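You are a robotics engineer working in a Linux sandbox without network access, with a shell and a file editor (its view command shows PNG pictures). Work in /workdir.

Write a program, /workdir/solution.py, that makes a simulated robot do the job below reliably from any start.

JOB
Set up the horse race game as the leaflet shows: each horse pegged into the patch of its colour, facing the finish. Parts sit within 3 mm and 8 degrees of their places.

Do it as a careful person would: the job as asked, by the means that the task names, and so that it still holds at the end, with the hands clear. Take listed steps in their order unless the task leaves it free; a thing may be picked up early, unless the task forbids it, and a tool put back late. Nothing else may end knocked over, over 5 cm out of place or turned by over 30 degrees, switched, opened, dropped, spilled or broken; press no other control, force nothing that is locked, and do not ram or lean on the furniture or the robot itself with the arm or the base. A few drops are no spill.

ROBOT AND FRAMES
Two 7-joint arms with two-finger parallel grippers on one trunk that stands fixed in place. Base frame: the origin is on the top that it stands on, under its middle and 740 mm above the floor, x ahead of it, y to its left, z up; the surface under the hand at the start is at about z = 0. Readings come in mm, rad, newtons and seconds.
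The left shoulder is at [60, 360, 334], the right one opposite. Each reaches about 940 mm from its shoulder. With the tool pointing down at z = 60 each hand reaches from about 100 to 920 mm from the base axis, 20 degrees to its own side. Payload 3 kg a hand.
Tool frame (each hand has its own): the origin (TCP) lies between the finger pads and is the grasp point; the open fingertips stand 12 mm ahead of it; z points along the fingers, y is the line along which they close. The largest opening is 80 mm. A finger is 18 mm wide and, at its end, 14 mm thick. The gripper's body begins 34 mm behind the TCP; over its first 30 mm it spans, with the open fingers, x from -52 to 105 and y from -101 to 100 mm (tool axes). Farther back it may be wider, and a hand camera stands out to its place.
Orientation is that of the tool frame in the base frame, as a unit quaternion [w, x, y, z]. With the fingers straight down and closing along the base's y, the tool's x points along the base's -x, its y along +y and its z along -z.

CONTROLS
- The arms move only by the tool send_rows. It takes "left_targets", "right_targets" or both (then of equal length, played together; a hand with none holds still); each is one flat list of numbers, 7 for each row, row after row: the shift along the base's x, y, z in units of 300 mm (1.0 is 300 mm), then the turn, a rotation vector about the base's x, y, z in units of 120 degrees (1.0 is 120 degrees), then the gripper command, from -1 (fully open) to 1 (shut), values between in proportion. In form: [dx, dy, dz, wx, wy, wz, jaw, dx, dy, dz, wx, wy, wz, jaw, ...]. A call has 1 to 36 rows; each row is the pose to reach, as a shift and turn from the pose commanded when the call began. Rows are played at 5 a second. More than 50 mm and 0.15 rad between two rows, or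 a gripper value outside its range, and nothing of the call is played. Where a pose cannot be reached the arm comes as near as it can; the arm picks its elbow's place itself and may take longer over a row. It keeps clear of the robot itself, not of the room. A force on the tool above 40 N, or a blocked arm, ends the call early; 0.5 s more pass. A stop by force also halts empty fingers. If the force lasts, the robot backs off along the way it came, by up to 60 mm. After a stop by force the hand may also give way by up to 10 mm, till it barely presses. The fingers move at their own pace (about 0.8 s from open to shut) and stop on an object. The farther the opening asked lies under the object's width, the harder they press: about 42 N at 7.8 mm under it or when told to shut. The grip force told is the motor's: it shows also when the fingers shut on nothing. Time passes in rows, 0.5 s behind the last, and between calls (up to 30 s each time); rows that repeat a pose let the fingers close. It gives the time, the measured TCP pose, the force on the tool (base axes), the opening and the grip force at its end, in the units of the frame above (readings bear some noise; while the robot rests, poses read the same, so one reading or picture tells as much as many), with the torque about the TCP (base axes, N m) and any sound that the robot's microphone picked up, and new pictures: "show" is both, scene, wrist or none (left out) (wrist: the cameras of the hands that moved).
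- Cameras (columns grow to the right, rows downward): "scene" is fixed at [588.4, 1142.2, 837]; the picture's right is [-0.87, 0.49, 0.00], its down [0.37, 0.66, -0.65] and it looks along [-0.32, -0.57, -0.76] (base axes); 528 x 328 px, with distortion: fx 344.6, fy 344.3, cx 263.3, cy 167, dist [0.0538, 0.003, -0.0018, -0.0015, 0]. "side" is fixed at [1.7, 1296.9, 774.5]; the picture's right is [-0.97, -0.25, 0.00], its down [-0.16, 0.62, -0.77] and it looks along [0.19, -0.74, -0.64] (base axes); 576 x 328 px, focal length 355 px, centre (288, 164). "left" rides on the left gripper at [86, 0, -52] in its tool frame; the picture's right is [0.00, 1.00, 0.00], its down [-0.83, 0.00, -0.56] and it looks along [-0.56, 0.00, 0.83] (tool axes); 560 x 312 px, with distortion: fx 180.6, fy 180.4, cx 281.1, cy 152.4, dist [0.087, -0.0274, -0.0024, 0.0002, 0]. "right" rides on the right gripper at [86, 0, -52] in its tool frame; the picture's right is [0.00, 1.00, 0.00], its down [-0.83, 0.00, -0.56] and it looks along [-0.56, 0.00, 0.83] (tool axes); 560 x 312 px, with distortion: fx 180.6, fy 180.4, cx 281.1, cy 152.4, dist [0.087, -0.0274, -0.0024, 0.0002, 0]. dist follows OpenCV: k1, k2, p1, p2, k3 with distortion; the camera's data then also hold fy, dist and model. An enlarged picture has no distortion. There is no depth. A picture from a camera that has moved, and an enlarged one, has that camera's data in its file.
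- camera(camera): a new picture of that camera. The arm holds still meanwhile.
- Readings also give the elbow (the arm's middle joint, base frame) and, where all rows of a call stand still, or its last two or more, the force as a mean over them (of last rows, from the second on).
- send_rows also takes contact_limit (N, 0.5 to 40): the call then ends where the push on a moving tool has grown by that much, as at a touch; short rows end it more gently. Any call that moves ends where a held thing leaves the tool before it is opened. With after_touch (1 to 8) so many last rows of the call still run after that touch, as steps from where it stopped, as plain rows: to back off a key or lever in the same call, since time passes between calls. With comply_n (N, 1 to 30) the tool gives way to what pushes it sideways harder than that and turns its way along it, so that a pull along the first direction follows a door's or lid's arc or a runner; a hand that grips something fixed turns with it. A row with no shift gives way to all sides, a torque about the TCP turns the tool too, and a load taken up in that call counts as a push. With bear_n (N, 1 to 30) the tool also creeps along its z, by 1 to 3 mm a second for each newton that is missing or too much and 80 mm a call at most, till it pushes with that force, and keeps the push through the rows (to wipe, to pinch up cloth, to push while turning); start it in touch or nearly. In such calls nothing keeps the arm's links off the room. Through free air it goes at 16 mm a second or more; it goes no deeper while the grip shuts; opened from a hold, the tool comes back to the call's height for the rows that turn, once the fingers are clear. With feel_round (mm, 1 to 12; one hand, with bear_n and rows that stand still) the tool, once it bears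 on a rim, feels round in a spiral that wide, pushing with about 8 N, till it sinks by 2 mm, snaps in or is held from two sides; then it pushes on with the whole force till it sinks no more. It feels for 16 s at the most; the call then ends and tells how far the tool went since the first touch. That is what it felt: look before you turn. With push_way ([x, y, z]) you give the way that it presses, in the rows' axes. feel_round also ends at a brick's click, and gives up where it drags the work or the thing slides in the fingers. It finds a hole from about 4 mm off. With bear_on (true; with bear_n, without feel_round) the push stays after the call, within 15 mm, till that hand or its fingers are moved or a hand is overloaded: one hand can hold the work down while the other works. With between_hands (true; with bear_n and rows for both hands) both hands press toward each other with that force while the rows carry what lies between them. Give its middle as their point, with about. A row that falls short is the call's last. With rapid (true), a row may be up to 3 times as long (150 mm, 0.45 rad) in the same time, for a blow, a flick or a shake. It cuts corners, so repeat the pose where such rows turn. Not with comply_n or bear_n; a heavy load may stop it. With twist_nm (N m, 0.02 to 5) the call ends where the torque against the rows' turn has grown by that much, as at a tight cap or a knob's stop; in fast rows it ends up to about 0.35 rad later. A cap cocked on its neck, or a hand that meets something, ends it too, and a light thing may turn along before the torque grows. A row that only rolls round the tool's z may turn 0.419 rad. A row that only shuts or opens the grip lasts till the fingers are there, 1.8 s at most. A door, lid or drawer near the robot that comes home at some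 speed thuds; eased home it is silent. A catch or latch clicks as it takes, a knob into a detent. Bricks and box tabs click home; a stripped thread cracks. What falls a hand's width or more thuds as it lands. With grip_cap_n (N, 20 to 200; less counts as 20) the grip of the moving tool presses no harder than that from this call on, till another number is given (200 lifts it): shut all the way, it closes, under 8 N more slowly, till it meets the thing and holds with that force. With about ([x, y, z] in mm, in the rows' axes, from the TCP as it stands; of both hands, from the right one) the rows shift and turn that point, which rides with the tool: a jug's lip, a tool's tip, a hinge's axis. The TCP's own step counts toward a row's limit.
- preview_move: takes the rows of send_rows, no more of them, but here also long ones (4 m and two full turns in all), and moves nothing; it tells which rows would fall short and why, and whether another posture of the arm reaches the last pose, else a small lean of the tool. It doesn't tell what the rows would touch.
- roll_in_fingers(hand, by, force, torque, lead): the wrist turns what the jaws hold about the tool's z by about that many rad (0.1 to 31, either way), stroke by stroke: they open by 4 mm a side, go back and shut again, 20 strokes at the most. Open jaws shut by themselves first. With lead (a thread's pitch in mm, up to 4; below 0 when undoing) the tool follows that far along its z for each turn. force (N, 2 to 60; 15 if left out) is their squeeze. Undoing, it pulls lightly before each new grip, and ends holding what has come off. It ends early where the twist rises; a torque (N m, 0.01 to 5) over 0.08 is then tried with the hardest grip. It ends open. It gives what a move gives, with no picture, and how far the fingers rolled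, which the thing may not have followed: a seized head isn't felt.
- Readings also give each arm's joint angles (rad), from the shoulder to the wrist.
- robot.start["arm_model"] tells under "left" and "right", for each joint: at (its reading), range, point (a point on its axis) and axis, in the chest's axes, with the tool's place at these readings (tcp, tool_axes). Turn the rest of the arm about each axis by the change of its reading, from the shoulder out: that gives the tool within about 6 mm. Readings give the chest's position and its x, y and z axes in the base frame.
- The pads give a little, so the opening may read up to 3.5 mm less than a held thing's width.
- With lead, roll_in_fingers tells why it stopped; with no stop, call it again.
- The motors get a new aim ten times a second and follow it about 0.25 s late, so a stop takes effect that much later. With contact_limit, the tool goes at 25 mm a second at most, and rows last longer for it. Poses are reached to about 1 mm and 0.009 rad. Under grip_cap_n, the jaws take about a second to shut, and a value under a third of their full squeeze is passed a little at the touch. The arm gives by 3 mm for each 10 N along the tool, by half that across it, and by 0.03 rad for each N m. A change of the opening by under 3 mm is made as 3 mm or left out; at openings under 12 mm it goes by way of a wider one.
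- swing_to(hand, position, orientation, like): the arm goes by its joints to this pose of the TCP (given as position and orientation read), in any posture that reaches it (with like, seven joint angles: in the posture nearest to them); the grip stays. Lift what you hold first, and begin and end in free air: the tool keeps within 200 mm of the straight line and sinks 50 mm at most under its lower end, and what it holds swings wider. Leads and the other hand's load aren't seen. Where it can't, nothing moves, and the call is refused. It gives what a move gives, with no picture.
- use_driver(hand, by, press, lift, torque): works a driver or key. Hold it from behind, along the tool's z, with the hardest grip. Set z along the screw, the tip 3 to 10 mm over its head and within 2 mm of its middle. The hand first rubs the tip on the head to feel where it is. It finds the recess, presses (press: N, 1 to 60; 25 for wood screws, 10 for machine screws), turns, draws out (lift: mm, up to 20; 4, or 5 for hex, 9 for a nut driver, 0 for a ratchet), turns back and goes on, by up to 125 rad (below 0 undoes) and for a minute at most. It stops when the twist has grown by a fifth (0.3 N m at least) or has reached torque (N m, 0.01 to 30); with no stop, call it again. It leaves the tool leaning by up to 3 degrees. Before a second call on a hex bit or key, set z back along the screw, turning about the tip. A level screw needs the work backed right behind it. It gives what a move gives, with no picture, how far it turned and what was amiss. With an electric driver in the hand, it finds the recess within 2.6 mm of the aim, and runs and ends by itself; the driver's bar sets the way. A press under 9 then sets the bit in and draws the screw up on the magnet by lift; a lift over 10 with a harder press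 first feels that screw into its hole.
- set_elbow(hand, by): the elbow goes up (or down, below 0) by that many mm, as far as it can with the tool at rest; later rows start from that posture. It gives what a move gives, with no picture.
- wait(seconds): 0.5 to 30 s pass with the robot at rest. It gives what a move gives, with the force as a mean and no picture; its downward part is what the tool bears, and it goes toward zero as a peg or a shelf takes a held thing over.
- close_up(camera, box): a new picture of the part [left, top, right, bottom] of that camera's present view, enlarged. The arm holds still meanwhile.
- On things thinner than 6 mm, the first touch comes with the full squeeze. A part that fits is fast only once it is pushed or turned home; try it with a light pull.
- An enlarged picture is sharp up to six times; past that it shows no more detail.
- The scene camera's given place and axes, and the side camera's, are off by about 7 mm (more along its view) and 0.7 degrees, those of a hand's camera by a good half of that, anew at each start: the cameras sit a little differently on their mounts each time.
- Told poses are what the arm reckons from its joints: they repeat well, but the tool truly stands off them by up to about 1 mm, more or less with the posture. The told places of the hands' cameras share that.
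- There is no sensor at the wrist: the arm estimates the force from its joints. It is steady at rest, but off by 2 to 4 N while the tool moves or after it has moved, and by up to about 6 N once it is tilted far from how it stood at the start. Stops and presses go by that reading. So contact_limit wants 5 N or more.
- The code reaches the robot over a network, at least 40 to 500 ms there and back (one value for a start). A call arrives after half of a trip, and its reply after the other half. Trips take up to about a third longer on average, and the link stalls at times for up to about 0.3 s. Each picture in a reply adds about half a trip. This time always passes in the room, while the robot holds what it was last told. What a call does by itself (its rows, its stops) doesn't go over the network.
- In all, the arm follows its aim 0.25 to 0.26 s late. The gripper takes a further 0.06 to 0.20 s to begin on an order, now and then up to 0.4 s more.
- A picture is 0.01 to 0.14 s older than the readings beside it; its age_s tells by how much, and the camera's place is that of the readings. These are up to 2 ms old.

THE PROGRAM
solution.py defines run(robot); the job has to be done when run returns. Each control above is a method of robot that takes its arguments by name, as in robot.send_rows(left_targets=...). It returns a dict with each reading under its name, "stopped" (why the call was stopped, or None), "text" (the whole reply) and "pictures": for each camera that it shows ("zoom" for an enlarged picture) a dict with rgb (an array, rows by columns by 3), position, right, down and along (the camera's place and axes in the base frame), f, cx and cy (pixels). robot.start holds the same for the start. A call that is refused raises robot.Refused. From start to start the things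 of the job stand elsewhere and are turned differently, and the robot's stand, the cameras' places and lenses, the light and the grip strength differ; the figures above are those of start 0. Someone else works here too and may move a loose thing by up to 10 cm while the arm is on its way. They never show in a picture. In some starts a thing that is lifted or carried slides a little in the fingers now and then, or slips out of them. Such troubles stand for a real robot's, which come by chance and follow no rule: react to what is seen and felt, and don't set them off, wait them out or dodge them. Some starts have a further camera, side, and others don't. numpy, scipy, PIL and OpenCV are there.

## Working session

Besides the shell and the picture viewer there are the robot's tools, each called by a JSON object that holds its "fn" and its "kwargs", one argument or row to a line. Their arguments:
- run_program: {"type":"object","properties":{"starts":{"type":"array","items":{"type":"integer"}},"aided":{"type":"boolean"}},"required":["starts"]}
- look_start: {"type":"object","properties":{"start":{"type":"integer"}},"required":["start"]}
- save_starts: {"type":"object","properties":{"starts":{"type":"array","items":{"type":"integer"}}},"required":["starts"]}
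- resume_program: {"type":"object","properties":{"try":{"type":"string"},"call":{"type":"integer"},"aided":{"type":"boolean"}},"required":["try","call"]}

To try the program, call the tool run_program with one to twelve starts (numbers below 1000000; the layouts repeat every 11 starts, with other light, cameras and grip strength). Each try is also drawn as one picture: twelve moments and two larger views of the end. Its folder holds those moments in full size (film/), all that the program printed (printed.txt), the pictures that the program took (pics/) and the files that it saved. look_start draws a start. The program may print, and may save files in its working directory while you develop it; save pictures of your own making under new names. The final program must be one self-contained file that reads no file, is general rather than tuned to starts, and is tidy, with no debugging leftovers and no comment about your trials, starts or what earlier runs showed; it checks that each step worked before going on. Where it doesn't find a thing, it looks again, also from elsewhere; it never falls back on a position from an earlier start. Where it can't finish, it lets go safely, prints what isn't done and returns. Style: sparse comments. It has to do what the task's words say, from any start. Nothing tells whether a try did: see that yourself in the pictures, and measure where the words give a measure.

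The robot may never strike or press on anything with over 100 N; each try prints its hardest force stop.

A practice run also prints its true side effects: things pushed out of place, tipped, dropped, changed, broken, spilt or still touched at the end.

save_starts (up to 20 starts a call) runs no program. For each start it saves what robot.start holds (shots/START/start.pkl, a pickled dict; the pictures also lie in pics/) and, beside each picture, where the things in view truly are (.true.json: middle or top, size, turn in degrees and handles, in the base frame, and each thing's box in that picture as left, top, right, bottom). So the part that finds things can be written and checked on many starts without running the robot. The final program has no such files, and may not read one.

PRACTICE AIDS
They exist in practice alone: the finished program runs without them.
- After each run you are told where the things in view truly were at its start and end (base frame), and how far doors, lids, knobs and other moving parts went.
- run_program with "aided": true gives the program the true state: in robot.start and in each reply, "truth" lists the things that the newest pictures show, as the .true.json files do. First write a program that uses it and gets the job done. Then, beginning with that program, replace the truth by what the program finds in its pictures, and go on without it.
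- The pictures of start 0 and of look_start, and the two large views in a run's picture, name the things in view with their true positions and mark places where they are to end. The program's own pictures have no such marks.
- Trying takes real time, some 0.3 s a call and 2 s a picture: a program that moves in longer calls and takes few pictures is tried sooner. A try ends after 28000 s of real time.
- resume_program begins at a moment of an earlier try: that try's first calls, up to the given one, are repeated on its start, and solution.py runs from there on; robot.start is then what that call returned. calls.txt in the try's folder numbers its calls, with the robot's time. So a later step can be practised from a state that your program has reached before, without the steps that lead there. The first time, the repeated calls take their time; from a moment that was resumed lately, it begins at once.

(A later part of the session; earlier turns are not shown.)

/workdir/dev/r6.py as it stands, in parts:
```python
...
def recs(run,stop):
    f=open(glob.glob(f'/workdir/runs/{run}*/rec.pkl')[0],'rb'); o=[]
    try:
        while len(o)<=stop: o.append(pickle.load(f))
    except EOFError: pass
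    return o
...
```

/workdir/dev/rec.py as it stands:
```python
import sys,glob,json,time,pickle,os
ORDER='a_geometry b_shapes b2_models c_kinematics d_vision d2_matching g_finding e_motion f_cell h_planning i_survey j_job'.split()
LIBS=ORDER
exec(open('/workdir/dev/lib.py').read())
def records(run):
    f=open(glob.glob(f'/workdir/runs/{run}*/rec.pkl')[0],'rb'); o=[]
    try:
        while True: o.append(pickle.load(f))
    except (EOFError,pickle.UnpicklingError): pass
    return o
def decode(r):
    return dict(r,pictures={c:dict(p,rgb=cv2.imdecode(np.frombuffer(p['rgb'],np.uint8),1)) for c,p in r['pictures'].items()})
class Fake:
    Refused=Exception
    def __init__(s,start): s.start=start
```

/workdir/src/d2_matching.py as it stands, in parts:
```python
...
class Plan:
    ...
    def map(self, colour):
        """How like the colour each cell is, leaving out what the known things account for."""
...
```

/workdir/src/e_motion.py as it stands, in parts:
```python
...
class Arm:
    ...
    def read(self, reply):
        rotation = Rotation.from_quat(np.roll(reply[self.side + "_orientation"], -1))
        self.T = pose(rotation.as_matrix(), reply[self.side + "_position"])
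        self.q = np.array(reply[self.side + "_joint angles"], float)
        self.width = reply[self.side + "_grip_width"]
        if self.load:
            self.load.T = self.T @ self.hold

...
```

```bash
cd /workdir && awk '$1>=395 && $1<=600' runs/026_start227/log.txt | cut -c1-220 | grep -v "search\|tour"
```

```text
 397  834.8  269     seat purple horse True True 0.73 0.17 0.20 0.20 
 397  834.8  269 ===  fence [-104.  122.    0.]
 397  834.8  271  plan fence [374.7 102.6  30. ] 3.2 [l c0.2 tilt15 roll-0 at[26.  0. 33.] w8+14] [l c1.6 tilt15 roll0 at[26.  0. 33.] w8+7]
 397  834.8  271   pick
 405  851.5  273     fit inspect fence 0.56 [-0.6 -0.2  0.6  0.  -0.  -0.2] yaw 84.0 tilt 0.0 
 407  856.9  273    closed True 7.2 8
 409  858.2  273     gauge 0.57 0.58 0.58 0.58 0.59 0.58 0.61 0.58 n8 0.61  [ 0.3  0.2 -0.3] [-0.6  0.1  0.2] tilt 0.8 
 409  858.2  273  plan fence [374.6 103.4  90.3] 1.9 [l c1.9 tilt15 roll4 at[26.  0. 33.] w8+7]
 409  858.2  273   place
 413  862.9  274     gauge 0.55 0.63 0.62 0.58 0.63 0.63 0.62 0.57 n8 0.63 SLID [3.2 0.2 1.8] [-0.3  8.6  0.1] tilt 9.5 
 413  862.9  274     fit aim board 0.54 [-1.5  0.7  0.2  0.  -0.1 -0.1] yaw -90.3 tilt 0.1 
 414  865.3  274  plan fence [456.2 484.6  96.7] 0.2 [l c0.2 tilt6 roll-0 at[24.  0. 38.] w8+7]
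 414  865.3  274   place
 417  867.6  275     gauge 0.70 0.69 0.69 0.70 0.70 0.69 0.69 0.63 n8 0.70  [ 0.   0.2 -0. ] [-0.4 -0.   0.1] tilt 0.5 
 417  867.6  275     fit aim board 0.55 [ 0.2 -0.1  0.1 -0.  -0.1  0. ] yaw -90.3 tilt 0.1 
 419  871.4  275     gauge 0.69 0.69 0.69 0.69 0.69 0.69 0.69 0.60 n8 0.69  [ 0.1  0.4 -0.3] [-0.5  0.1 -0.1] tilt 0.4 
 419  871.4  275     fit aim board 0.58 [ 0.2 -0.1  0.2 -0.  -0.1  0. ] yaw -90.3 tilt 0.1 
 421  874.5  277     gauge 0.51 0.59 0.60 0.58 0.57 0.67 0.61 0.67 n53 0.67 SLID [ 1.5  0.3 -5.5] [-0.6  0.5 -0. ] tilt 0.5 
 421  874.5  277    INSERT True -4.4 [-0.4 -0.1 -4.4]
 424  879.7  278     seat fence True False 0.57 0.67 0.55 0.53 
 424  879.7  279  plan fence [456.8 483.7  42.9] 1.1 [l c0.0 tilt0 roll0 at[24.  0. 30.] w8+14] [l c0.5 tilt0 roll0 at[24.  0. 30.] w8+7]
 424  879.7  279   pick
 428  884.1  279     fit inspect fence 0.65 [-0.4  0.6  0.2 -0.  -0.   0.1] yaw -89.8 tilt 0.2 
 431  890.9  279    closed False 22.0 8
 432  892.2  279 HALT in pick the fence was missed
 432  892.2  279 HUNT fence
 442  898.9  281     seat fence True True 0.50 0.47 0.45 0.47 
 442  898.9  281 stock; missing [] True
 442  898.9  281  found fence [456.1 482.9  32.4] tilt 0 0 
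 442  898.9  281 ===  fence [ 24. 122.   0.]
 442  898.9  282  plan fence [285.  111.8  30. ] 5.0 [l c0.6 tilt15 roll0 at[50.  0. 33.] w10+14] [l c1.5 tilt15 roll0 at[50.  0. 33.] w10+7]
 442  898.9  282   pick
 446  908.8  282     fit inspect fence 0.60 [-0.2 -0.4  0.6 -0.  -0.  -0.1] yaw 84.1 tilt 0.0 
 446  908.8  282     fit inspect fence 0.52 [-0.1 -0.8  0.4 -0.  -0.   0.1] yaw 84.1 tilt 0.0 
 448  914.0  282    closed True 9.4 10
 450  915.6  282     gauge 0.63 0.66 0.66 0.66 0.61 0.66 0.65 0.66 n8 0.66  [ 0.6 -0.1 -0.3] [-0.1  0.1 -0.2] tilt 0.6 
 450  915.6  282  plan fence [285.8 113.1  91.2] 1.5 [l c1.5 tilt15 roll-0 at[51.  0. 33.] w10+7]
 450  915.6  282   place
 453  921.7  283     gauge 0.63 0.66 0.65 0.66 0.66 0.65 0.69 0.65 n8 0.69 SLID [ 2.3 -0.1 -2.7] [ 0.   1.1 -0.1] tilt 0.9 
 453  921.7  283     fit aim board 0.54 [ 0.6 -0.2  0.6 -0.   0.   0.1] yaw -90.2 tilt 0.1 
 455  925.6  284     gauge 0.65 0.65 0.65 0.66 0.65 0.66 0.70 0.65 n8 0.70  [ 0.3  0.1 -0.4] [-0.  -0.1 -0.2] tilt 0.3 
 455  925.6  284     fit aim board 0.53 [ 0.   0.1  0.3 -0.1  0.1 -0. ] yaw -90.2 tilt 0.1 
 456  928.1  284    rows l 7 [457.5 407.7  65.2] F [ 1.7  2.7 -0.3] w 9.4  the force on the tool changed by as much as was a
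 457  932.2  284    rows l 2 [457.3 406.3  54.5] F [0.  2.1 0.1] w 9.4  it sank and bears again, or is held from two side
 458  932.2  284     gauge 0.58 0.68 0.68 0.68 0.69 0.69 0.67 0.61 n8 0.69 SLID [ 0.5  0.  -5.2] [ 0.2 -3.   0.1] tilt 3.3 
 458  932.2  284    INSERT False 1.6 [-0.  -1.6  1.6]
 459  934.4  285  plan fence [457.2 355.9  97.2] 2.6 [l c2.6 tilt17 roll-4 at[52. -0. 23.] w10+7]
 459  934.4  285   place
 462  936.5  285     gauge 0.67 0.65 0.71 0.65 0.71 0.64 0.64 0.71 n8 0.71  [-0.   0.1  0.6] [-0.1  0.   0.1] tilt 3.7 
 462  936.5  285     fit aim board 0.55 [-0.  -0.1  0.5 -0.1  0.1  0.1] yaw -90.1 tilt 0.1 
 464  940.3  285     gauge 0.67 0.67 0.68 0.68 0.66 0.66 0.61 0.69 n8 0.69  [0.1 0.  0.3] [0.1 0.1 0. ] tilt 4.2 
 464  940.3  286     fit aim board 0.58 [ 0.1 -0.1  0.2  0.   0.1 -0.1] yaw -90.3 tilt 0.1 
 465  942.4  286    rows l 7 [455.  408.7  63. ] F [1.8 1.7 0.9] w 9.4  the force on the tool changed by as much as was a
 465  942.4  286    INSERT False 16.8 [-0.4  0.7 16.8]
 467  943.6  286     gauge 0.67 0.66 0.66 0.67 0.66 0.65 0.65 0.68 n8 0.68  [0.2 0.2 0.1] [-0.1  0.   0.1] tilt 4.1 
 467  943.6  286     fit aim board 0.58 [-0.   0.1  0.6  0.   0.1 -0. ] yaw -90.3 tilt 0.1 
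 468  945.8  286    rows l 7 [455.3 407.7  62.9] F [ 1.2  1.4 -0.3] w 9.4  the force on the tool changed by as much as was a
 468  945.8  286    INSERT False 17.3 [-0.3 -0.4 17.3]
 470  947.0  286     gauge 0.66 0.65 0.66 0.65 0.66 0.65 0.64 0.66 n8 0.66  [0.2 0.3 0.2] [-0.2 -0.1  0.1] tilt 3.8 
 470  947.0  286     fit aim board 0.55 [-0.   0.1  0.3 -0.   0.1  0. ] yaw -90.3 tilt 0.1 
 471  949.1  286    rows l 7 [455.9 408.7  63.5] F [3.  3.6 0.9] w 9.4  the force on the tool changed by as much as was a
 471  949.1  286    INSERT False 18.5 [ 0.4  0.3 17.8]
 472  950.5  286 HALT in place the fence did not go in
 472  950.5  287  plan fence [455.6 355.9 110.7] 4.6 [l c4.6 tilt19 roll8 at[52. -0. 23.] w10+7]
 472  950.5  287   place
 476  956.4  290     gauge 0.52 0.55 0.58 0.54 0.59 0.53 0.51 0.52 n53 0.59 SLID [0.2 0.3 4.5] [-0.2  4.6  0.3] tilt 9.3 
 476  956.4  290     fit aim board 0.59 [ 0.2  0.3  0.1 -0.   0.  -0. ] yaw -90.3 tilt 0.0 
 477  960.6  290  plan fence [454.7 355.4  96.6] 3.9 [l c3.9 tilt12 roll0 at[51.  0. 32.] w10+7]
 477  960.6  290   place
 481  966.1  290     gauge 0.65 0.65 0.65 0.65 0.52 0.65 0.64 0.65 n8 0.65  [-0.1  0.2 -0.4] [-0.3 -0.   0.1] tilt 0.4 
 481  966.1  291     fit aim board 0.54 [-0.1 -0.5  0.6 -0.1  0.   0.1] yaw -90.2 tilt 0.1 
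 483  969.9  291     gauge 0.62 0.64 0.65 0.64 0.53 0.65 0.65 0.63 n8 0.65  [ 0.5  0.1 -0.9] [-0.2 -0.1 -0.1] tilt 0.2 
 483  969.9  291     fit aim board 0.57 [-0.2 -0.1  0.5 -0.1  0.1 -0. ] yaw -90.2 tilt 0.1 
 484  973.0  291    rows l 7 [456.8 406.9  54. ] F [3.8 1.8 0.4] w 9.4  the force on the tool changed by as much as was a
 485  973.0  291     gauge 0.59 0.69 0.68 0.69 0.56 0.70 0.67 0.68 n8 0.70 SLID [ 2.1  0.1 -4.7] [-0.1  1.  -0.1] tilt 1.0 
 485  973.0  291    INSERT False 2.0 [-0.4 -0.4  1.9]
 486  975.2  292  plan fence [456.7 355.4  95.8] 3.2 [l c3.2 tilt14 roll8 at[51. -0. 28.] w10+7]
 486  975.2  292   place
 490  980.6  292     gauge 0.64 0.66 0.66 0.61 0.66 0.61 0.66 0.66 n8 0.66  [-0.  -0.1  0.4] [ 0.2  0.  -0. ] tilt 7.9 
 490  980.6  293     fit aim board 0.59 [ 0.3  0.5  0.1 -0.1 -0.  -0. ] yaw -90.2 tilt 0.1 
 492  984.4  293     gauge 0.55 0.69 0.69 0.65 0.68 0.47 0.69 0.68 n8 0.69 SLID [ 1.3 -0.2  0.6] [ 0.4  3.2 -0. ] tilt 8.2 
 492  984.4  293     fit aim board 0.63 [-0.1 -0.1 -0.2 -0.2  0.1 -0. ] yaw -90.2 tilt 0.2 
 493  986.9  293    rows l 6 [453.1 305.3  63.3] F [0.9 0.1 0.3] w 9.4  the force on the tool changed by as much as was a
 494  991.5  293    rows l 2 [451.6 305.4  56.2] F [ 2.9 -1.5  0.5] w 9.4  it sank and bears again, or is held from two side
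 494  991.5  293    INSERT False 4.3 [-0.6  0.6  4.1]
 496  992.9  293     gauge 0.58 0.66 0.67 0.66 0.66 0.68 0.69 0.65 n8 0.69 SLID [ 1.  -0.1 -3.9] [0.1 6.  0.4] tilt 10.0 
 496  992.9  293     fit aim board 0.64 [-0.4  0.1 -0.3 -0.2  0.   0. ] yaw -90.2 tilt 0.2 
 497  995.6  293    rows l 7 [452.9 307.7  62.7] F [2.3 2.1 0.4] w 9.4  the force on the tool changed by as much as was a
 498 1000.1  293    rows l 2 [451.7 306.6  55.9] F [3.3 2.5 1.1] w 9.4  it sank and bears again, or is held from two side
 499 1000.1  294     gauge 0.57 0.71 0.71 0.71 0.70 0.72 0.73 0.55 n8 0.73 SLID [ 2.2  0.  -5. ] [0.2 4.7 0.1] tilt 9.0 
 499 1000.1  294    INSERT False 2.0 [-0.5 -0.9  2. ]
 500 1002.4  294  plan fence [453.4 355.9  96.8] 1.7 [l c1.7 tilt5 roll5 at[48.  0. 31.] w10+7]
 500 1002.4  294   place
 503 1004.5  295     gauge 0.69 0.71 0.68 0.71 0.70 0.70 0.59 0.70 n8 0.71  [0.1 0.  0.1] [-0.  -0.1 -0. ] tilt 4.2 
 503 1004.5  295     fit aim board 0.58 [ 0.5  0.2  0.  -0.1 -0.1  0. ] yaw -90.2 tilt 0.2 
 505 1008.3  295     gauge 0.70 0.69 0.66 0.69 0.69 0.69 0.65 0.69 n8 0.70  [ 0.2 -0.  -0. ] [ 0.1 -0.1 -0.1] tilt 3.9 
 505 1008.3  295     fit aim board 0.61 [ 0.2 -0.1 -0.1 -0.1 -0.1 -0.1] yaw -90.3 tilt 0.2 
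 506 1011.0  295    rows l 7 [455.1 307.6  62.5] F [ 0.8  0.7 -1.1] w 9.4  the force on the tool changed by as much as was a
 507 1015.8  295    rows l 2 [453.6 307.3  52.9] F [1.8 1.  1.9] w 9.4  it sank and bears again, or is held from two side
 508 1015.8  295     gauge 0.57 0.69 0.75 0.69 0.63 0.66 0.70 0.68 n8 0.75 SLID [ 3.4  0.  -4.4] [-0.1  2.8 -0.1] tilt 5.5 
 508 1015.8  295    INSERT False -0.2 [-0.9 -0.1 -0.2]
 509 1018.0  296  plan fence [455.1 359.1  96.4] 1.8 [l c1.8 tilt7 roll5 at[50.  0. 29.] w10+7]
 509 1018.0  296   place
 512 1020.0  296     gauge 0.68 0.69 0.69 0.68 0.65 0.69 0.57 0.68 n8 0.69  [-0.3  0.   0.3] [-0.1 -0.   0. ] tilt 4.1 
 512 1020.0  296     fit aim board 0.59 [-0.1 -0.3 -0.1 -0.1 -0.1 -0. ] yaw -90.3 tilt 0.2 
 514 1023.7  297     gauge 0.67 0.59 0.66 0.66 0.63 0.58 0.66 0.66 n8 0.67  [-0.1 -0.   0. ] [-0.  -0.1 -0. ] tilt 4.0 
 514 1023.7  297     fit aim board 0.61 [ 0.   0.2 -0.1 -0.1 -0.1  0. ] yaw -90.2 tilt 0.2 
 515 1026.2  297    rows l 7 [454.6 306.1  62.7] F [ 1.7  1.4 -0.7] w 9.4  the force on the tool changed by as much as was a
 516 1031.3  297    rows l 2 [454.2 308.7  52.3] F [3.3 0.9 0.6] w 9.4  it sank and bears again, or is held from two side
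 517 1031.3  299     gauge 0.39 0.72 0.55 0.68 0.64 0.72 0.68 0.67 n53 0.72 SLID [ 0.4 -0.1 -1.8] [-0.2  1.  -0.2] tilt 4.4 
 517 1031.3  299    INSERT True 0.8 [-1.   2.9  0.8]
 520 1036.4  299     seat fence True True 0.60 0.47 0.43 0.54 
 520 1036.4  299 ===  fence [-104. -122.    0.]
 520 1036.4  310  plan fence [111.  141.4  20. ] 7.2 [l c2.0 tilt15 roll-0 at[24.  0. 19.] w8+14] [l c5.2 tilt16 roll4 at[24.  0. 19.] w8+7]
 520 1036.4  312  plan fence [240.1 116.4  30. ] 3.7 [l c0.6 tilt30 roll0 at[26.  0. 23.] w8+14] [l c2.8 tilt30 roll0 at[26.  0. 23.] w8+7]
 520 1036.4  312   pick
 525 1055.0  312     fit inspect fence 0.57 [-0.4 -0.7  0.6 -0.   0.   0.3] yaw 84.3 tilt 0.0 
 527 1060.2  312    closed True 7.9 8
 529 1061.6  312     gauge 0.65 0.63 0.62 0.63 0.64 0.61 0.65 0.62 n8 0.65  [-0.  -0.  -0.1] [0.  0.1 0.1] tilt 0.4 
 529 1061.6  312  plan fence [239.5 116.6  89.6] 2.8 [l c2.8 tilt30 roll0 at[26.  0. 23.] w9+7]
 529 1061.6  312   place
 535 1074.8  315     gauge 0.58 0.61 0.61 0.58 0.57 0.61 0.60 0.58 n8 0.61  [0.3 0.1 0.2] [-0.3 -0.   0.3] tilt 0.2 
 535 1074.8  315     fit aim board 0.61 [-0.4 -1.6 -0.5  0.1  0.  -0.1] yaw -90.4 tilt 0.1 
 537 1078.7  316     gauge 0.57 0.57 0.66 0.57 0.57 0.62 0.66 0.57 n8 0.66 SLID [ 3.1 -0.2 -1.4] [0.2 2.  0.5] tilt 1.7 
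 537 1078.7  316     fit aim board 0.65 [-0.1  0.1 -0.1  0.   0.   0.1] yaw -90.3 tilt 0.0 
 538 1081.3  316    rows l 7 [212.8 511.6  53.9] F [-0.1  3.4 -1.3] w 7.9  the force on the tool changed by as much as was a
 539 1087.9  316    rows l 2 [214.4 511.3  44.7] F [0.6 3.1 1. ] w 7.9  it sank and bears again, or is held from two side
 540 1087.9  316     gauge 0.61 0.65 0.65 0.58 0.54 0.65 0.65 0.58 n8 0.65  [ 0.9 -0.  -0.6] [0.1 0.2 0. ] tilt 0.4 
 540 1087.9  316    INSERT True 1.6 [ 1.3 -0.7  1.5]
 543 1091.3  317     seat fence False True 0.43 0.49 0.46 0.44 
 543 1091.3  317 HUNT fence
 555 1103.2  319     seat fence False False 0.41 0.14 0.24 0.24 
 555 1103.2  319     seat fence False False 0.11 0.11 0.06 0.08 
 555 1103.2  345    tumbled fence [(0.35, 213, 483, 48, 144), (0.32, 211, 481, 46, 145), (0.31, 214, 484, 50, 145), (0.31, 214, 484, 51, 144)]
 555 1103.2  345 stock; missing [] True
 555 1103.2  345  found fence [214.2 483.1  32. ] tilt 0 0 
 555 1103.2  345 ===  fence [  24. -122.    0.]
 555 1103.2  364  plan fence [111.  141.4  20. ] 17.2 [r c1.0 tilt0 roll-0 at[-24.   0.  19.] w8+14] <meet [281. 275. 176.] w10> [l c9.3 tilt56 roll0 at[48.  0. 19.] w10+7 HINGE]
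 555 1103.2  364   pick
 563 1148.8  364     fit inspect fence 0.63 [0.2 0.3 0.5 0.  0.  0.3] yaw 41.6 tilt 0.0 
 565 1154.1  364    closed True 7.9 8
 567 1155.5  364     gauge 0.61 0.63 0.63 0.46 0.51 0.46 0.44 0.52 n8 0.63  [ 0.4  0.2 -0.2] [-0.1 -0.1  0.1] tilt 0.4 
 567 1155.5  374  plan fence [111.4 140.7  81.1] 16.2 <meet [281. 276. 176.] w10> [l c9.3 tilt56 roll0 at[48.  0. 19.] w10+7 HINGE]
 567 1155.5  374   hand_over
 576 1180.7  375     gauge 0.62 0.61 0.41 0.47 0.46 0.50 0.47 0.53 n8 0.62  [ 0.4  0.2 -0.2] [-0.1  0.1  0.1] tilt 21.9 
 577 1180.7  375     fit hand_over fence 0.50 [-0.6 -1.2  0.3  0.1 -0.2  0.2] yaw 55.1 tilt 22.1 
 579 1186.7  375    closed True 10.1 10
 585 1198.6  376     gauge 0.59 0.60 0.62 0.60 0.60 0.55 0.59 0.51 n8 0.62  [-0.3  0.2  0.2] [-0.2 -0.1 -0.2] tilt 22.3 
 585 1198.6  377  plan fence [295.7 296.4 176.7] 9.3 [l c9.3 tilt56 roll-0 at[48. -0. 19.] w11+7 HINGE]
 585 1198.6  377   place
 591 1214.1  381     gauge 0.52 0.62 0.49 0.60 0.60 0.61 0.42 0.45 n8 0.62 SLID [-4.   0.3  1.2] [-0.4 -2.9  0.3] tilt 7.1 
 591 1214.1  381     fit aim board 0.63 [ 1.2 -0.3 -0.3 -0.1  0.  -0.2] yaw -90.5 tilt 0.1 
 592 1216.5  382  plan fence [192.4 349.9  95.9] 9.5 [l c9.5 tilt59 roll0 at[48.  0. 21.] w11+7 HINGE]
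 592 1216.5  382   place
 594 1221.7  384   REFUSED swing_to left [255.4 208.1 130.5] it found no way there; nothing moved
 598 1228.3  385   REFUSED swing_to left [210.9 306.5 113. ] it found no way there; nothing moved
```

```bash
cd /workdir && cat dev/r6.py; python dev/r6.py 026_start227 157 161 | cut -c1-900; echo; python dev/r6.py 026_start227 428 432 | cut -c1-900
```

```text
exec(open('/workdir/dev/rec.py').read())
np.set_printoptions(precision=1,suppress=True,linewidth=250)
def recs(run,stop):
    f=open(glob.glob(f'/workdir/runs/{run}*/rec.pkl')[0],'rb'); o=[]
    try:
        while len(o)<=stop: o.append(pickle.load(f))
    except EOFError: pass
    return o
if len(sys.argv)>3:
  a,b=int(sys.argv[2]),int(sys.argv[3]); R=recs(sys.argv[1],b)
  for n in range(a,b+1):
    name,k,r=R[n]; sd=k.get('hand') or ('left' if 'left_targets' in k else 'right')
    if name=='close_up': continue
    if name=='swing_to': s=f"swing {sd[0]} {np.array(k['position']).round()} {np.array(k['like'])} "+('REF' if isinstance(r,str) else f"-> {np.array(r[sd+'_joint angles'])} {r['stopped'] or ''}")
    elif name=='preview_move': s=f"prev {len(k[sd+'_targets'])//7} "+r['text'].replace('\n',' ').replace('left hand would fall short: ','').replace('right hand would fall short: ','')[:int(sys.argv[4]) if len(sys.argv)>4 else 260]
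    else: s=f"rows {sd[0]} {len(k[sd+'_targets'])//7} -> {np.array(r[sd+'_position']).round()} {np.array(r[sd+'_joint angles'])} {r['stopped'] or ''}"
    print(n,s.replace('. ',' ').replace('  ',' '))
158 rows r 3 -> [290 300 194.] [ 1.4 0.5 -0.1 2.1 -2.6 1 -1.5] 
159 rows r 1 -> [291 300 195.] [ 1.4 0.5 -0.1 2.1 -2.6 1 -1.5] 
160 rows r 1 -> [290 300 194.] [ 1.4 0.5 -0.1 2.1 -2.6 1 -1.5] 
161 rows r 3 -> [255 258 196.] [ 1.4 0.4 -0  2.2 -2.6 1.1 -1.5] 

429 rows l 4 -> [457 461 62.] [-0.2 0.2 -0  2.7 0  0.2 -1.8] 
430 rows l 1 -> [457 460 62.] [-0.2 0.2 -0  2.7 0  0.2 -1.8] 
431 rows l 1 -> [457 460 62.] [-0.2 0.2 -0  2.7 0  0.2 -1.8] 
432 rows l 3 -> [457 461 123.] [-0.2 0 -0  2.7 0  0.4 -1.8] 
```

```bash
cd /workdir && cat > dev/r7.py <<'E'
exec(open('/workdir/dev/r6.py').read().split('if len(sys.argv)>3')[0])
ns=list(map(int,sys.argv[2:])); R=recs(sys.argv[1],max(ns))
for n in ns:
    name,k,r=R[n]; print('-----',n,name,{a:(np.round(b[-7:],2).tolist() if isinstance(b,list) else b) for a,b in k.items()}); print(r if isinstance(r,str) else r['text'])
E
python dev/r7.py 026_start227 159 160 430 431
```

```text
----- 159 send_rows {'right_targets': [0.0, 0.0, 0.0, 0.0, 0.0, 0.0, 1.0]}
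t: 312.4
left_position: [309.6, 306.3, 186.2]
left_orientation: [0.633, 0.477, -0.547, 0.268]
left_force: [2.6, 4.6, -4.3]
left_mean force: [2.92, 4.86, -3.03]
left_ft_torque: [0.1, -0.2, -0.01]
left_grip_width: 31.7
left_finger_force: 22.1
left_joint angles: [0.302, 0.304, -0.677, 2.578, 0.808, 1.878, 0.415]
left_elbow: [224.0, 363.0, 616.0]
right_position: [290.9, 299.9, 195.3]
right_orientation: [0.134, 0.341, 0.627, 0.687]
right_force: [-2.5, 3.7, 3.3]
right_mean force: [-1.97, 4.19, 2.56]
right_ft_torque: [0.08, -0.22, -0.19]
right_grip_width: 53.3
right_finger_force: 22.4
right_joint angles: [1.388, 0.522, -0.056, 2.065, -2.606, 1.047, -1.513]
right_elbow: [105.9, -136.0, 567.0]
right joints allow a turn about the tool's z of: [4.014, -2.443]
chest position: [-0.2, -0.1, 333.9]
chest axes: [[1.0, 0.0, 0.0], [0.0, 1.0, 0.0], [0.0, 0.0, 1.0]]
----- 160 send_rows {'right_targets': [0.0, 0.0, 0.0, 0.0, 0.0, 0.0, -0.6]}
t: 313.8
left_position: [309.6, 306.0, 186.7]
left_orientation: [0.634, 0.476, -0.547, 0.268]
left_force: [2.8, 5.0, -0.5]
left_mean force: [2.55, 4.85, -1.79]
left_ft_torque: [0.08, -0.24, 0.1]
left_grip_width: 31.7
left_finger_force: 21.7
left_joint angles: [0.302, 0.302, -0.677, 2.58, 0.808, 1.878, 0.415]
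left_elbow: [224.0, 363.2, 616.9]
right_position: [289.6, 299.5, 194.0]
right_orientation: [0.134, 0.341, 0.627, 0.687]
right_force: [-1.6, 4.3, -0.3]
right_mean force: [-1.72, 4.33, 0.88]
right_ft_torque: [0.06, -0.16, -0.06]
right_grip_width: 64.1
right_finger_force: 0.1
right_joint angles: [1.389, 0.524, -0.056, 2.066, -2.604, 1.049, -1.513]
right_elbow: [106.0, -135.0, 567.0]
right joints allow a turn about the tool's z of: [4.014, -2.443]
chest position: [-0.2, -0.1, 333.9]
chest axes: [[1.0, 0.0, 0.0], [0.0, 1.0, 0.0], [0.0, 0.0, 1.0]]
----- 430 send_rows {'left_targets': [0.0, 0.0, 0.0, 0.0, 0.0, 0.0, 1.0]}
t: 889.5
left_position: [457.3, 460.5, 62.2]
left_orientation: [0.001, 0.708, 0.706, 0.001]
left_force: [2.5, -0.1, -1.2]
left_mean force: [2.14, -0.03, -0.61]
left_ft_torque: [-0.05, 0.32, -0.12]
left_grip_width: 0.0
left_finger_force: 15.5
left_joint angles: [-0.239, 0.227, -0.007, 2.679, 0.014, 0.232, -1.833]
left_elbow: [206.9, 396.0, 623.0]
right_position: [60.0, -774.9, 400.9]
right_orientation: [-0.001, 0.374, 0.928, -0.001]
right_force: [0.3, 0.0, 0.6]
right_mean force: [0.27, -0.02, 0.63]
right_ft_torque: [0.14, 0.09, 0.18]
right_grip_width: 20.9
right_finger_force: 0.1
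right_joint angles: [-1.508, -0.45, -0.054, 2.351, -0.028, 1.241, -0.78]
right_elbow: [51.9, -296.9, 654.1]
left joints allow a turn about the tool's z of: [2.618, -4.712]
chest position: [-0.2, -0.1, 333.9]
chest axes: [[1.0, 0.0, 0.0], [0.0, 1.0, 0.0], [0.0, 0.0, 1.0]]
----- 431 send_rows {'left_targets': [0.0, 0.0, 0.0, 0.0, 0.0, 0.0, 0.45]}
t: 890.9
left_position: [457.3, 460.5, 62.1]
left_orientation: [0.001, 0.708, 0.706, 0.001]
left_force: [2.5, -0.2, -1.1]
left_mean force: [2.41, -0.11, -1.15]
left_ft_torque: [-0.04, 0.32, -0.12]
left_grip_width: 22.0
left_finger_force: 0.0
left_joint angles: [-0.239, 0.227, -0.007, 2.679, 0.014, 0.232, -1.833]
left_elbow: [206.9, 396.0, 623.0]
right_position: [60.0, -774.9, 400.9]
right_orientation: [-0.001, 0.374, 0.928, -0.001]
right_force: [0.2, 0.0, 0.7]
right_mean force: [0.27, -0.03, 0.6]
right_ft_torque: [0.14, 0.08, 0.18]
right_grip_width: 20.9
right_finger_force: 0.0
right_joint angles: [-1.508, -0.45, -0.054, 2.351, -0.028, 1.241, -0.78]
right_elbow: [51.9, -296.9, 654.1]
left joints allow a turn about the tool's z of: [2.618, -4.712]
chest position: [-0.2, -0.1, 333.9]
chest axes: [[1.0, 0.0, 0.0], [0.0, 1.0, 0.0], [0.0, 0.0, 1.0]]
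```

```bash
cd /workdir && grep -n "cup" runs/026_start227/log.txt | cut -c1-220 | head -30; awk '$1>=660 && $1<=760' runs/026_start227/log.txt | cut -c1-220 | grep -v "search\|tour"
```

```text
14:  68  109.9   35    search cup [(0.79, 525, 100, 12), (0.73, 536, 94, 12), (0.69, 516, 104, 25), (0.64, 525, 100, 25), (0.5, 553, 82, 12)]
414: 691 1433.6  438 ===  cup [158.  18.   0.]
415: 691 1433.6  446  plan cup [524.5  99.6  11.6] NO WAY
416: 691 1433.6  446 MAKE ROOM cup [524.5  99.6  11.6]
417: 691 1433.6  464 SHOVE cup [524.5  99.6  11.6] left tilt 0 [576.5  85.4  15. ] [-28.9   7.9   0. ]
418: 700 1480.1  466     fit inspect cup 0.13 [  0.2  -1.9  -0.1  -0.   -0.  -12.5] yaw 51.5 tilt 87.0 
419: 700 1480.1  466     fit inspect cup 0.10 [-2.5  1.6  0.   0.   0.  -6.7] yaw -123.8 tilt 87.1 
420: 700 1480.1  466     fit inspect cup 0.67 [-0.9  0.6 -0.4 -0.1 -0.1 -0. ] yaw -0.0 tilt 0.1 
421: 700 1480.1  466     fit inspect cup 0.13 [-0.5  0.7 -0.   0.   0.   0. ] yaw 0.0 tilt 179.9 
423: 704 1488.6  466 HUNT cup
426: 714 1495.7  468     seat cup False False 0.12 0.11 
427: 714 1495.7  468    search cup [(0.79, 505, 108, 12), (0.78, 505, 108, 12), (0.78, 505, 108, 12), (0.45, 477, 102, 12)]
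428: 714 1495.7  486    tumbled cup [(0.74, 506, 108, 10, 93), (0.74, 506, 108, 10, 89), (0.74, 506, 108, 10, 89), (0.73, 506, 108, 10, 89)]
430: 714 1495.7  486  found cup [504.8 107.9  11.7] tilt 87 0 
431: 714 1495.7  495  plan cup [504.8 107.9  11.7] NO WAY
432: 714 1495.7  495 MAKE ROOM cup [504.8 107.9  11.7]
433: 714 1495.7  512 SHOVE cup [504.8 107.9  11.7] left tilt 0 [508.3  66.   15. ] [-2.5 29.9  0. ]
434: 719 1534.3  513     fit inspect cup 0.61 [ 1.   0.3  0.1  0.   0.  -0.3] yaw -107.1 tilt 87.0 
436: 723 1542.9  513 HUNT cup
439: 733 1552.9  515     seat cup False False 0.07 0.09 
440: 733 1552.9  515    search cup [(0.7, 504, 118, 12), (0.7, 504, 118, 12), (0.54, 493, 120, 12), (0.48, 493, 119, 25)]
441: 733 1552.9  524    tumbled cup [(0.63, 505, 119, 10, 88), (0.63, 505, 119, 10, 88), (0.62, 505, 119, 10, 88), (0.6, 505, 119, 10, 88)]
443: 733 1552.9  524  found cup [504.3 118.   11.7] tilt 87 1 
444: 733 1552.9  531  plan cup [504.3 118.   11.7] 12.2 [r c1.0 tilt12 roll-0 at[ 4.  0. 33.] w26+14] <meet [402. 294. 189.] w22> <meet [390. 317. 183.] w26> [r c0.1 tilt0 roll0 at[-0.  0. 32.] w26+7]
446: 740 1587.5  532     fit inspect cup 0.74 [ 2.   1.7 -0.2 -0.  -0.   0.2] yaw -92.7 tilt 87.0 
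447: 740 1587.5  532     fit inspect cup 0.32 [4.3 1.6 0.  0.  0.  5.6] yaw -111.9 tilt 98.8 
450: 744 1594.3  538  plan cup [505.7 119.3  72.7] 10.9 <meet [401. 294. 189.] w22> <meet [390. 317. 183.] w26> [r c0.1 tilt0 roll0 at[-0.  0. 32.] w26+7]
453: 752 1611.8  539     fit hand_over cup 0.49 [-0.7 -1.4 -0.1  0.3  0.3  0.4] yaw -118.0 tilt 98.2 
456: 760 1632.5  543  plan cup [389.8 304.7 189.9] 5.3 <meet [390. 317. 183.] w26> [r c0.1 tilt0 roll0 at[-0.  0. 32.] w26+7]
459: 770 1652.2  545     fit hand_over cup 0.73 [ 0.9  1.3 -1.2  0.1  0.3  0.6] yaw -179.4 tilt 62.5 
 662 1371.3  426     gauge 0.28 0.32 0.38 0.31 0.32 0.33 0.37 0.35 n53 0.65 SLID [29.1  0.5 -9.8] [-0.6 34.  -0.4] tilt 29.7 
 662 1371.3  426     fit aim board 0.63 [-0.9 -1.5 -0.2 -0.1  0.  -0.2] yaw -90.5 tilt 0.1 
 663 1375.7  433  plan fence [193.7 353.4 128.1] 13.6 <meet [390. 353. 182.] w10> [r c6.2 tilt41 roll-0 at[-51.   0.  28.] w10+7 HINGE]
 663 1375.7  433   hand_over
 671 1397.9  435     gauge 0.56 0.59 0.60 0.35 0.59 0.60 0.39 0.37 n8 0.60  [ 0.5  0.3 -0.2] [-0.6  0.1 -0.2] tilt 5.6 
 672 1397.9  435     fit hand_over fence 0.57 [ 0.8 -1.3  0.5 -0.9 -0.5  0.2] yaw 89.6 tilt 6.4 
 674 1403.5  435    closed True 9.4 10
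 678 1411.5  435     gauge 0.62 0.64 0.60 0.63 0.60 0.64 0.53 0.63 n8 0.64  [-0.2 -0.   0.4] [ 0.2 -0.1 -0.1] tilt 6.1 
 678 1411.5  436  plan fence [389.6 300.8 176.8] 6.2 [r c6.2 tilt41 roll0 at[-52.  -0.  28.] w10+7 HINGE]
 678 1411.5  436   place
 681 1416.0  436     gauge 0.59 0.63 0.61 0.63 0.61 0.63 0.63 0.63 n8 0.63  [-0.4 -0.   0.6] [ 0.1 -0.1 -0.1] tilt 4.0 
 681 1416.0  437     fit aim board 0.72 [ 1.1  2.  -0.6 -0.1 -0.   0.2] yaw -90.3 tilt 0.1 
 683 1420.1  437     gauge 0.56 0.56 0.56 0.58 0.56 0.59 0.59 0.57 n8 0.59  [-0.1 -0.1  0.6] [ 0.1 -0.1 -0.2] tilt 4.5 
 683 1420.1  437     fit aim board 0.59 [-0.3 -0.1 -0.4 -0.2  0.   0. ] yaw -90.3 tilt 0.2 
 684 1423.4  437    rows r 7 [239.  311.2  61.3] F [-2.5  0.7  5.8] w 9.4  the force on the tool changed by as much as was a
 685 1423.4  437     gauge 0.64 0.64 0.64 0.64 0.64 0.65 0.69 0.64 n8 0.69  [-0.2  0.   0.2] [0.2 0.  0. ] tilt 4.5 
 685 1423.4  437    INSERT True -0.3 [ 0.5  0.1 -0.4]
 691 1433.6  438     seat fence True True 0.71 0.27 0.32 0.33 
 691 1433.6  438 ===  cup [158.  18.   0.]
 691 1433.6  446  plan cup [524.5  99.6  11.6] NO WAY
 691 1433.6  446 MAKE ROOM cup [524.5  99.6  11.6]
 691 1433.6  464 SHOVE cup [524.5  99.6  11.6] left tilt 0 [576.5  85.4  15. ] [-28.9   7.9   0. ]
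 700 1480.1  466     fit inspect cup 0.13 [  0.2  -1.9  -0.1  -0.   -0.  -12.5] yaw 51.5 tilt 87.0 
 700 1480.1  466     fit inspect cup 0.10 [-2.5  1.6  0.   0.   0.  -6.7] yaw -123.8 tilt 87.1 
 700 1480.1  466     fit inspect cup 0.67 [-0.9  0.6 -0.4 -0.1 -0.1 -0. ] yaw -0.0 tilt 0.1 
 700 1480.1  466     fit inspect cup 0.13 [-0.5  0.7 -0.   0.   0.   0. ] yaw 0.0 tilt 179.9 
 704 1488.6  466   shoved to [495.9 107.1  11.6] 
 704 1488.6  466 HUNT cup
 714 1495.7  468     seat cup False False 0.12 0.11 
 714 1495.7  486    tumbled cup [(0.74, 506, 108, 10, 93), (0.74, 506, 108, 10, 89), (0.74, 506, 108, 10, 89), (0.73, 506, 108, 10, 89)]
 714 1495.7  486 stock; missing [] True
 714 1495.7  486  found cup [504.8 107.9  11.7] tilt 87 0 
 714 1495.7  495  plan cup [504.8 107.9  11.7] NO WAY
 714 1495.7  495 MAKE ROOM cup [504.8 107.9  11.7]
 714 1495.7  512 SHOVE cup [504.8 107.9  11.7] left tilt 0 [508.3  66.   15. ] [-2.5 29.9  0. ]
 719 1534.3  513     fit inspect cup 0.61 [ 1.   0.3  0.1  0.   0.  -0.3] yaw -107.1 tilt 87.0 
 723 1542.9  513   shoved to [502.1 137.5  11.7] 
 723 1542.9  513 HUNT cup
 733 1552.9  515     seat cup False False 0.07 0.09 
 733 1552.9  524    tumbled cup [(0.63, 505, 119, 10, 88), (0.63, 505, 119, 10, 88), (0.62, 505, 119, 10, 88), (0.6, 505, 119, 10, 88)]
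 733 1552.9  524 stock; missing [] True
 733 1552.9  524  found cup [504.3 118.   11.7] tilt 87 1 
 733 1552.9  531  plan cup [504.3 118.   11.7] 12.2 [r c1.0 tilt12 roll-0 at[ 4.  0. 33.] w26+14] <meet [402. 294. 189.] w22> <meet [390. 317. 183.] w26> [r c0.1 tilt0 roll0 at[-0.  0. 32.] w26+7]
 733 1552.9  531   pick
 740 1587.5  532     fit inspect cup 0.74 [ 2.   1.7 -0.2 -0.  -0.   0.2] yaw -92.7 tilt 87.0 
 740 1587.5  532     fit inspect cup 0.32 [4.3 1.6 0.  0.  0.  5.6] yaw -111.9 tilt 98.8 
 742 1592.9  532    closed True 24.1 25.6
 744 1594.3  532     gauge 0.69 0.80 0.79 0.79 0.66 0.79 0.69 0.79 n8 0.80 SLID [1.5 0.1 0.1] [0.1 3.5 0.2] tilt 83.6 
 744 1594.3  538  plan cup [505.7 119.3  72.7] 10.9 <meet [401. 294. 189.] w22> <meet [390. 317. 183.] w26> [r c0.1 tilt0 roll0 at[-0.  0. 32.] w26+7]
 744 1594.3  538   hand_over
 751 1611.8  539     gauge 0.76 0.75 0.75 0.76 0.63 0.75 0.71 0.75 n8 0.76  [ 0.   0.  -0.1] [ 0.  -0.   0.1] tilt 97.8 
 752 1611.8  539     fit hand_over cup 0.49 [-0.7 -1.4 -0.1  0.3  0.3  0.4] yaw -118.0 tilt 98.2 
 754 1618.5  539    closed True 20.5 22
 760 1632.5  540     gauge 0.70 0.72 0.71 0.71 0.70 0.69 0.72 0.70 n8 0.72  [-0.7 -0.3 -0.5] [-0.1  0.  -0.2] tilt 97.9 
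 760 1632.5  543  plan cup [389.8 304.7 189.9] 5.3 <meet [390. 317. 183.] w26> [r c0.1 tilt0 roll0 at[-0.  0. 32.] w26+7]
 760 1632.5  543   hand_over
```

```bash
cd /workdir && awk '$1>=295 && $1<=470' runs/026_start228/log.txt | cut -c1-220 | grep -v "tour\|REFUSED"
```

```text
 297  535.4  140     fit inspect fence 0.60 [-0.2  0.5  0.  -0.   0.   0. ] yaw -89.9 tilt 0.1 
 297  535.4  140     fit inspect fence 0.44 [-3.5  8.3  0.3  0.  -0.  -0.4] yaw -89.9 tilt 0.3 
 299  540.2  140    closed True 9.6 10
 301  541.4  140     gauge 0.61 0.61 0.61 0.61 0.61 0.59 0.54 0.61 n8 0.61  [-0.1 -0.2  0. ] [-0.1 -0.   0.2] tilt 0.3 
 301  541.4  146  plan fence [ 225.3 -797.    89. ] 19.2 <meet [ 480. -463.  185.] w10> [l c11.2 tilt56 roll0 at[55.  0. 29.] w10+7 HINGE]
 301  541.4  146   hand_over
 307  555.4  147     gauge 0.68 0.68 0.68 0.68 0.68 0.68 0.57 0.63 n8 0.68  [-0.1 -0.   0.2] [-0.2  0.1 -0.2] tilt 5.8 
 308  555.4  147     fit hand_over fence 0.67 [-0.6 -1.4  1.4  0.2  0.1 -0. ] yaw -89.9 tilt 6.0 
 310  560.2  147    closed True 9.2 10
 314  566.7  147     gauge 0.73 0.73 0.74 0.50 0.74 0.74 0.62 0.63 n8 0.74  [ 0.  -0.1  1.2] [-0.   0.1  0.1] tilt 6.0 
 314  566.7  152  plan fence [ 480.4 -408.4  170. ] 10.8 [l c10.8 tilt56 roll0 at[-56.  -0.  30.] w10+7 HINGE]
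 314  566.7  152   place
 318  574.8  152     gauge 0.71 0.72 0.71 0.65 0.72 0.71 0.57 0.65 n8 0.72  [ 0.1 -0.2  0.7] [-0.1 -0.   0.1] tilt 4.1 
 318  574.8  153     fit aim board 0.83 [-1.8 -1.6  0.8 -0.   0.   0.1] yaw -91.2 tilt 0.0 
 320  578.3  153     gauge 0.68 0.69 0.69 0.58 0.68 0.69 0.55 0.54 n8 0.69  [ 0.1 -0.1  0.8] [-0.2 -0.   0.1] tilt 4.4 
 320  578.3  153     fit aim board 0.84 [ 0.   0.   0.7 -0.1 -0.1 -0. ] yaw -91.2 tilt 0.1 
 321  581.1  153    rows l 7 [ 248.1 -355.3   62.4] F [ 1.6 -1.9  0.1] w 9.2  the force on the tool changed by as much as was a
 322  581.1  153     gauge 0.66 0.62 0.70 0.63 0.69 0.62 0.61 0.61 n8 0.70  [0.9 0.3 0.1] [-0.6 -0.   0.7] tilt 3.5 
 322  581.1  153    INSERT True 2.6 [1.3 0.  1.5]
 328  591.3  154     seat fence False True 0.23 0.23 0.27 0.25 
 328  591.3  154 HUNT fence
 343  607.6  156     seat fence False False 0.15 0.19 0.17 0.17 
 343  607.6  156     seat fence False False 0.19 0.18 0.18 0.18 
 343  607.6  164    search fence [(1.01, 218, -399, 26), (1.01, 219, -399, 26), (0.69, 202, -394, 26), (0.48, 202, -445, 26), (0.46, 209, -395, 26)]
 343  607.6  164 stock; missing [] True
 343  607.6  164  found fence [ 218.2 -399.4   26. ] tilt 90 0 
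 343  607.6  180  plan fence [ 218.2 -399.4   26. ] 40.0 [r c16.9 tilt34 roll-16 at[-36. -11.  18.] w20+30] <meet [ 393. -440.  189.] w8> <meet [ 368. -377.  185.] w10> [r c7.0 tilt46 roll8 at[54.  0. 31.] w10+7]
 343  607.6  196  plan fence [ 130.5 -774.    20. ] NO WAY
 343  607.6  196   pick
 348  645.0  196     fit inspect fence 0.62 [ 0.9  0.3  0.3  0.1 -0.   0.2] yaw -110.1 tilt 90.0 
 350  649.7  196    closed True 19.2 20
 352  650.9  196     gauge 0.54 0.53 0.54 0.62 0.53 0.62 0.45 0.46 n8 0.62 SLID [-0.2 -0.8 -1.2] [ 1.1 -0.2  0.7] tilt 106.6 
 352  650.9  202  plan fence [ 202.4 -391.8   89.9] 20.1 <meet [ 393. -440.  189.] w8> <meet [ 368. -377.  185.] w10> [r c7.0 tilt46 roll8 at[54.  0. 31.] w10+7]
 352  650.9  202   hand_over
 361  675.7  206     gauge 0.66 0.67 0.67 0.66 0.66 0.67 0.61 0.51 n8 0.67  [ 0.2  0.4 -0.3] [-0.1 -0.1 -0.4] tilt 52.4 
 362  675.7  207     fit hand_over fence 0.62 [-1.2 -0.7  0.3 -0.2 -0.1 -0.1] yaw 88.1 tilt 52.5 
 364  680.5  207    closed True 8.0 8
 368  687.0  207     gauge 0.54 0.66 0.52 0.68 0.54 0.60 0.66 0.62 n8 0.68 SLID [-1.5  0.   0.7] [-0.  -0.9 -0.1] tilt 52.2 
 368  687.0  211  plan fence [ 393.5 -404.7  182.6] 15.1 <meet [ 367. -377.  185.] w10> [r c7.0 tilt46 roll8 at[54.  0. 31.] w10+7]
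 368  687.0  211   hand_over
 374  698.6  212     gauge 0.64 0.63 0.65 0.66 0.67 0.64 0.63 0.43 n8 0.67  [ 0.1 -0.  -0. ] [0.  0.1 0. ] tilt 1.4 
 375  698.6  212     fit hand_over fence 0.64 [ 0.2  0.8 -0.2  0.1 -0.1 -0.2] yaw 124.7 tilt 1.4 
 377  703.6  212    closed True 9.2 10
 382  712.4  212     gauge 0.58 0.62 0.61 0.63 0.63 0.60 0.56 0.50 n8 0.63  [ 0.3 -0.1 -0.8] [-0.2  0.  -0.4] tilt 1.4 
 382  712.4  213  plan fence [ 381.  -396.8  175.5] 7.1 [r c7.1 tilt45 roll8 at[-54.  -0.  30.] w10+7]
 382  712.4  213   place
 386  718.0  213     gauge 0.57 0.66 0.58 0.67 0.67 0.66 0.60 0.59 n8 0.67 SLID [ 0.  -0.2  1.3] [-0.3  0.8  0. ] tilt 8.0 
 386  718.0  214     fit aim board 0.63 [ 1.   1.6  0.3 -0.  -0.1 -0.2] yaw -91.4 tilt 0.1 
 388  721.1  214     gauge 0.70 0.70 0.73 0.70 0.70 0.73 0.59 0.62 n8 0.73  [ 0.2  0.1 -0.2] [ 0.1  0.  -0.1] tilt 8.0 
 388  721.1  214     fit aim board 0.64 [-0.1 -0.1  0.3  0.  -0.1  0.1] yaw -91.4 tilt 0.1 
 389  723.8  214    rows r 7 [ 214.  -458.2   55.5] F [3.7 0.6 2.4] w 9.2  the force on the tool changed by as much as was a
 390  723.8  214     gauge 0.64 0.64 0.70 0.64 0.64 0.70 0.60 0.59 n8 0.70 SLID [ 1.1  0.1 -4.5] [ 0.2 -2.3 -0.1] tilt 8.1 
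 390  723.8  214    INSERT False 2.8 [-0.1 -0.3  2.6]
 392  725.8  215     gauge 0.71 0.70 0.71 0.70 0.70 0.66 0.55 0.62 n8 0.71  [-0.  -0.1 -0. ] [ 0.1 -0.  -0.1] tilt 8.6 
 392  725.8  215     fit aim board 0.65 [ 0.2  0.1  0.5 -0.  -0.2 -0. ] yaw -91.4 tilt 0.2 
 393  727.9  215    rows r 8 [ 215.  -457.5   63.6] F [ 3.9 -0.6  0.9] w 9.2  the force on the tool changed by as much as was a
 393  727.9  215    INSERT False 16.5 [ 0.1 -0.9 16.5]
 395  728.9  215     gauge 0.73 0.70 0.71 0.71 0.70 0.70 0.56 0.63 n8 0.73  [-0.1  0.1 -0.1] [-0.1 -0.1  0. ] tilt 7.9 
 395  728.9  215     fit aim board 0.66 [ 0.3 -0.1  0.3  0.  -0.1  0. ] yaw -91.4 tilt 0.1 
 396  730.7  215    rows r 7 [ 214.7 -456.5   63.5] F [ 4.7 -1.4  3. ] w 9.2  the force on the tool changed by as much as was a
 396  730.7  215    INSERT False 16.8 [-0.1  0.2 16.4]
 397  731.9  215 HALT in place the fence did not go in
 397  731.9  221  plan fence [ 218.3 -404.1  107.2] 19.1 <meet [ 480. -462.  184.] w10> [l c11.2 tilt56 roll0 at[55.  0. 29.] w10+7 HINGE]
 397  731.9  221   hand_over
 406  752.4  222     gauge 0.62 0.66 0.66 0.68 0.67 0.66 0.53 0.52 n8 0.68 SLID [-1.4  0.   5.7] [-0.1  3.1  0.1] tilt 8.0 
 406  752.4  223  plan fence [ 479.9 -405.2  167.3] 9.6 [r c9.6 tilt44 roll8 at[-55.  -0.  35.] w10+7]
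 406  752.4  223   place
 446  834.0  237 HALT in place the right arm has no way there
 446  834.0  243  plan fence [ 219.3 -403.2  135.3] 12.5 [r c12.5 tilt44 roll8 at[-55.  -0.  35.] w10+7]
 446  834.0  243   place
 450  846.5  244     gauge 0.59 0.60 0.60 0.60 0.60 0.64 0.52 0.54 n8 0.64  [ 0.1 -0.  -0.4] [-0.2 -0.1  0.2] tilt 7.9 
 450  846.5  244     fit aim board 0.64 [-0.4  0.3  0.3 -0.  -0.1 -0. ] yaw -91.4 tilt 0.1 
 452  849.7  244     gauge 0.65 0.66 0.70 0.66 0.66 0.71 0.53 0.63 n8 0.71  [ 0.2  0.2 -0.7] [-0.1 -0.1  0. ] tilt 8.1 
 452  849.7  244     fit aim board 0.65 [-0.2 -0.3  0.3 -0.  -0.1  0. ] yaw -91.4 tilt 0.1 
 453  852.4  244    rows r 7 [ 213.4 -458.5   55.7] F [ 3.  -1.   2.1] w 9.2  the force on the tool changed by as much as was a
 454  852.4  245     gauge 0.61 0.63 0.63 0.62 0.62 0.64 0.59 0.57 n8 0.64  [ 0.8  0.1 -1.1] [-0.   0.   0.1] tilt 7.9 
 454  852.4  245    INSERT True 1.6 [-0.5 -0.6  1.5]
 457  855.3  245     seat fence True True 0.67 0.51 0.54 0.60 
 457  855.3  245 ===  fence [  24. -122.    0.]
 457  855.3  246  plan fence [ 130.5 -774.    20. ] 2.6 [r c1.2 tilt45 roll0 at[24.  0. 19.] w8+14] [r c1.4 tilt45 roll0 at[24.  0. 19.] w8+7]
 457  855.3  246   pick
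 462  861.7  246     fit inspect fence 0.64 [ 0.   0.6 -0.3  0.   0.  -0.3] yaw 30.6 tilt 0.0 
 464  866.1  246    closed True 8.0 8
 466  867.3  246     gauge 0.64 0.64 0.64 0.64 0.63 0.65 0.64 0.64 n8 0.65  [-1.2 -0.2  0. ] [-0.2 -0.2  0.1] tilt 0.2 
 466  867.3  246  plan fence [ 129.6 -772.9   79.1] 1.4 [r c1.4 tilt45 roll-0 at[23.  0. 20.] w9+7]
 466  867.3  246   place
 469  869.5  247     gauge 0.57 0.61 0.61 0.60 0.61 0.71 0.56 0.63 n8 0.71 SLID [-0.5  0.1 -2.3] [-0.2 -2.3 -0.3] tilt 2.2 
 469  869.5  247     fit aim board 0.70 [ 0.2 -0.3  0.5 -0.  -0.1  0. ] yaw -91.4 tilt 0.1 
```

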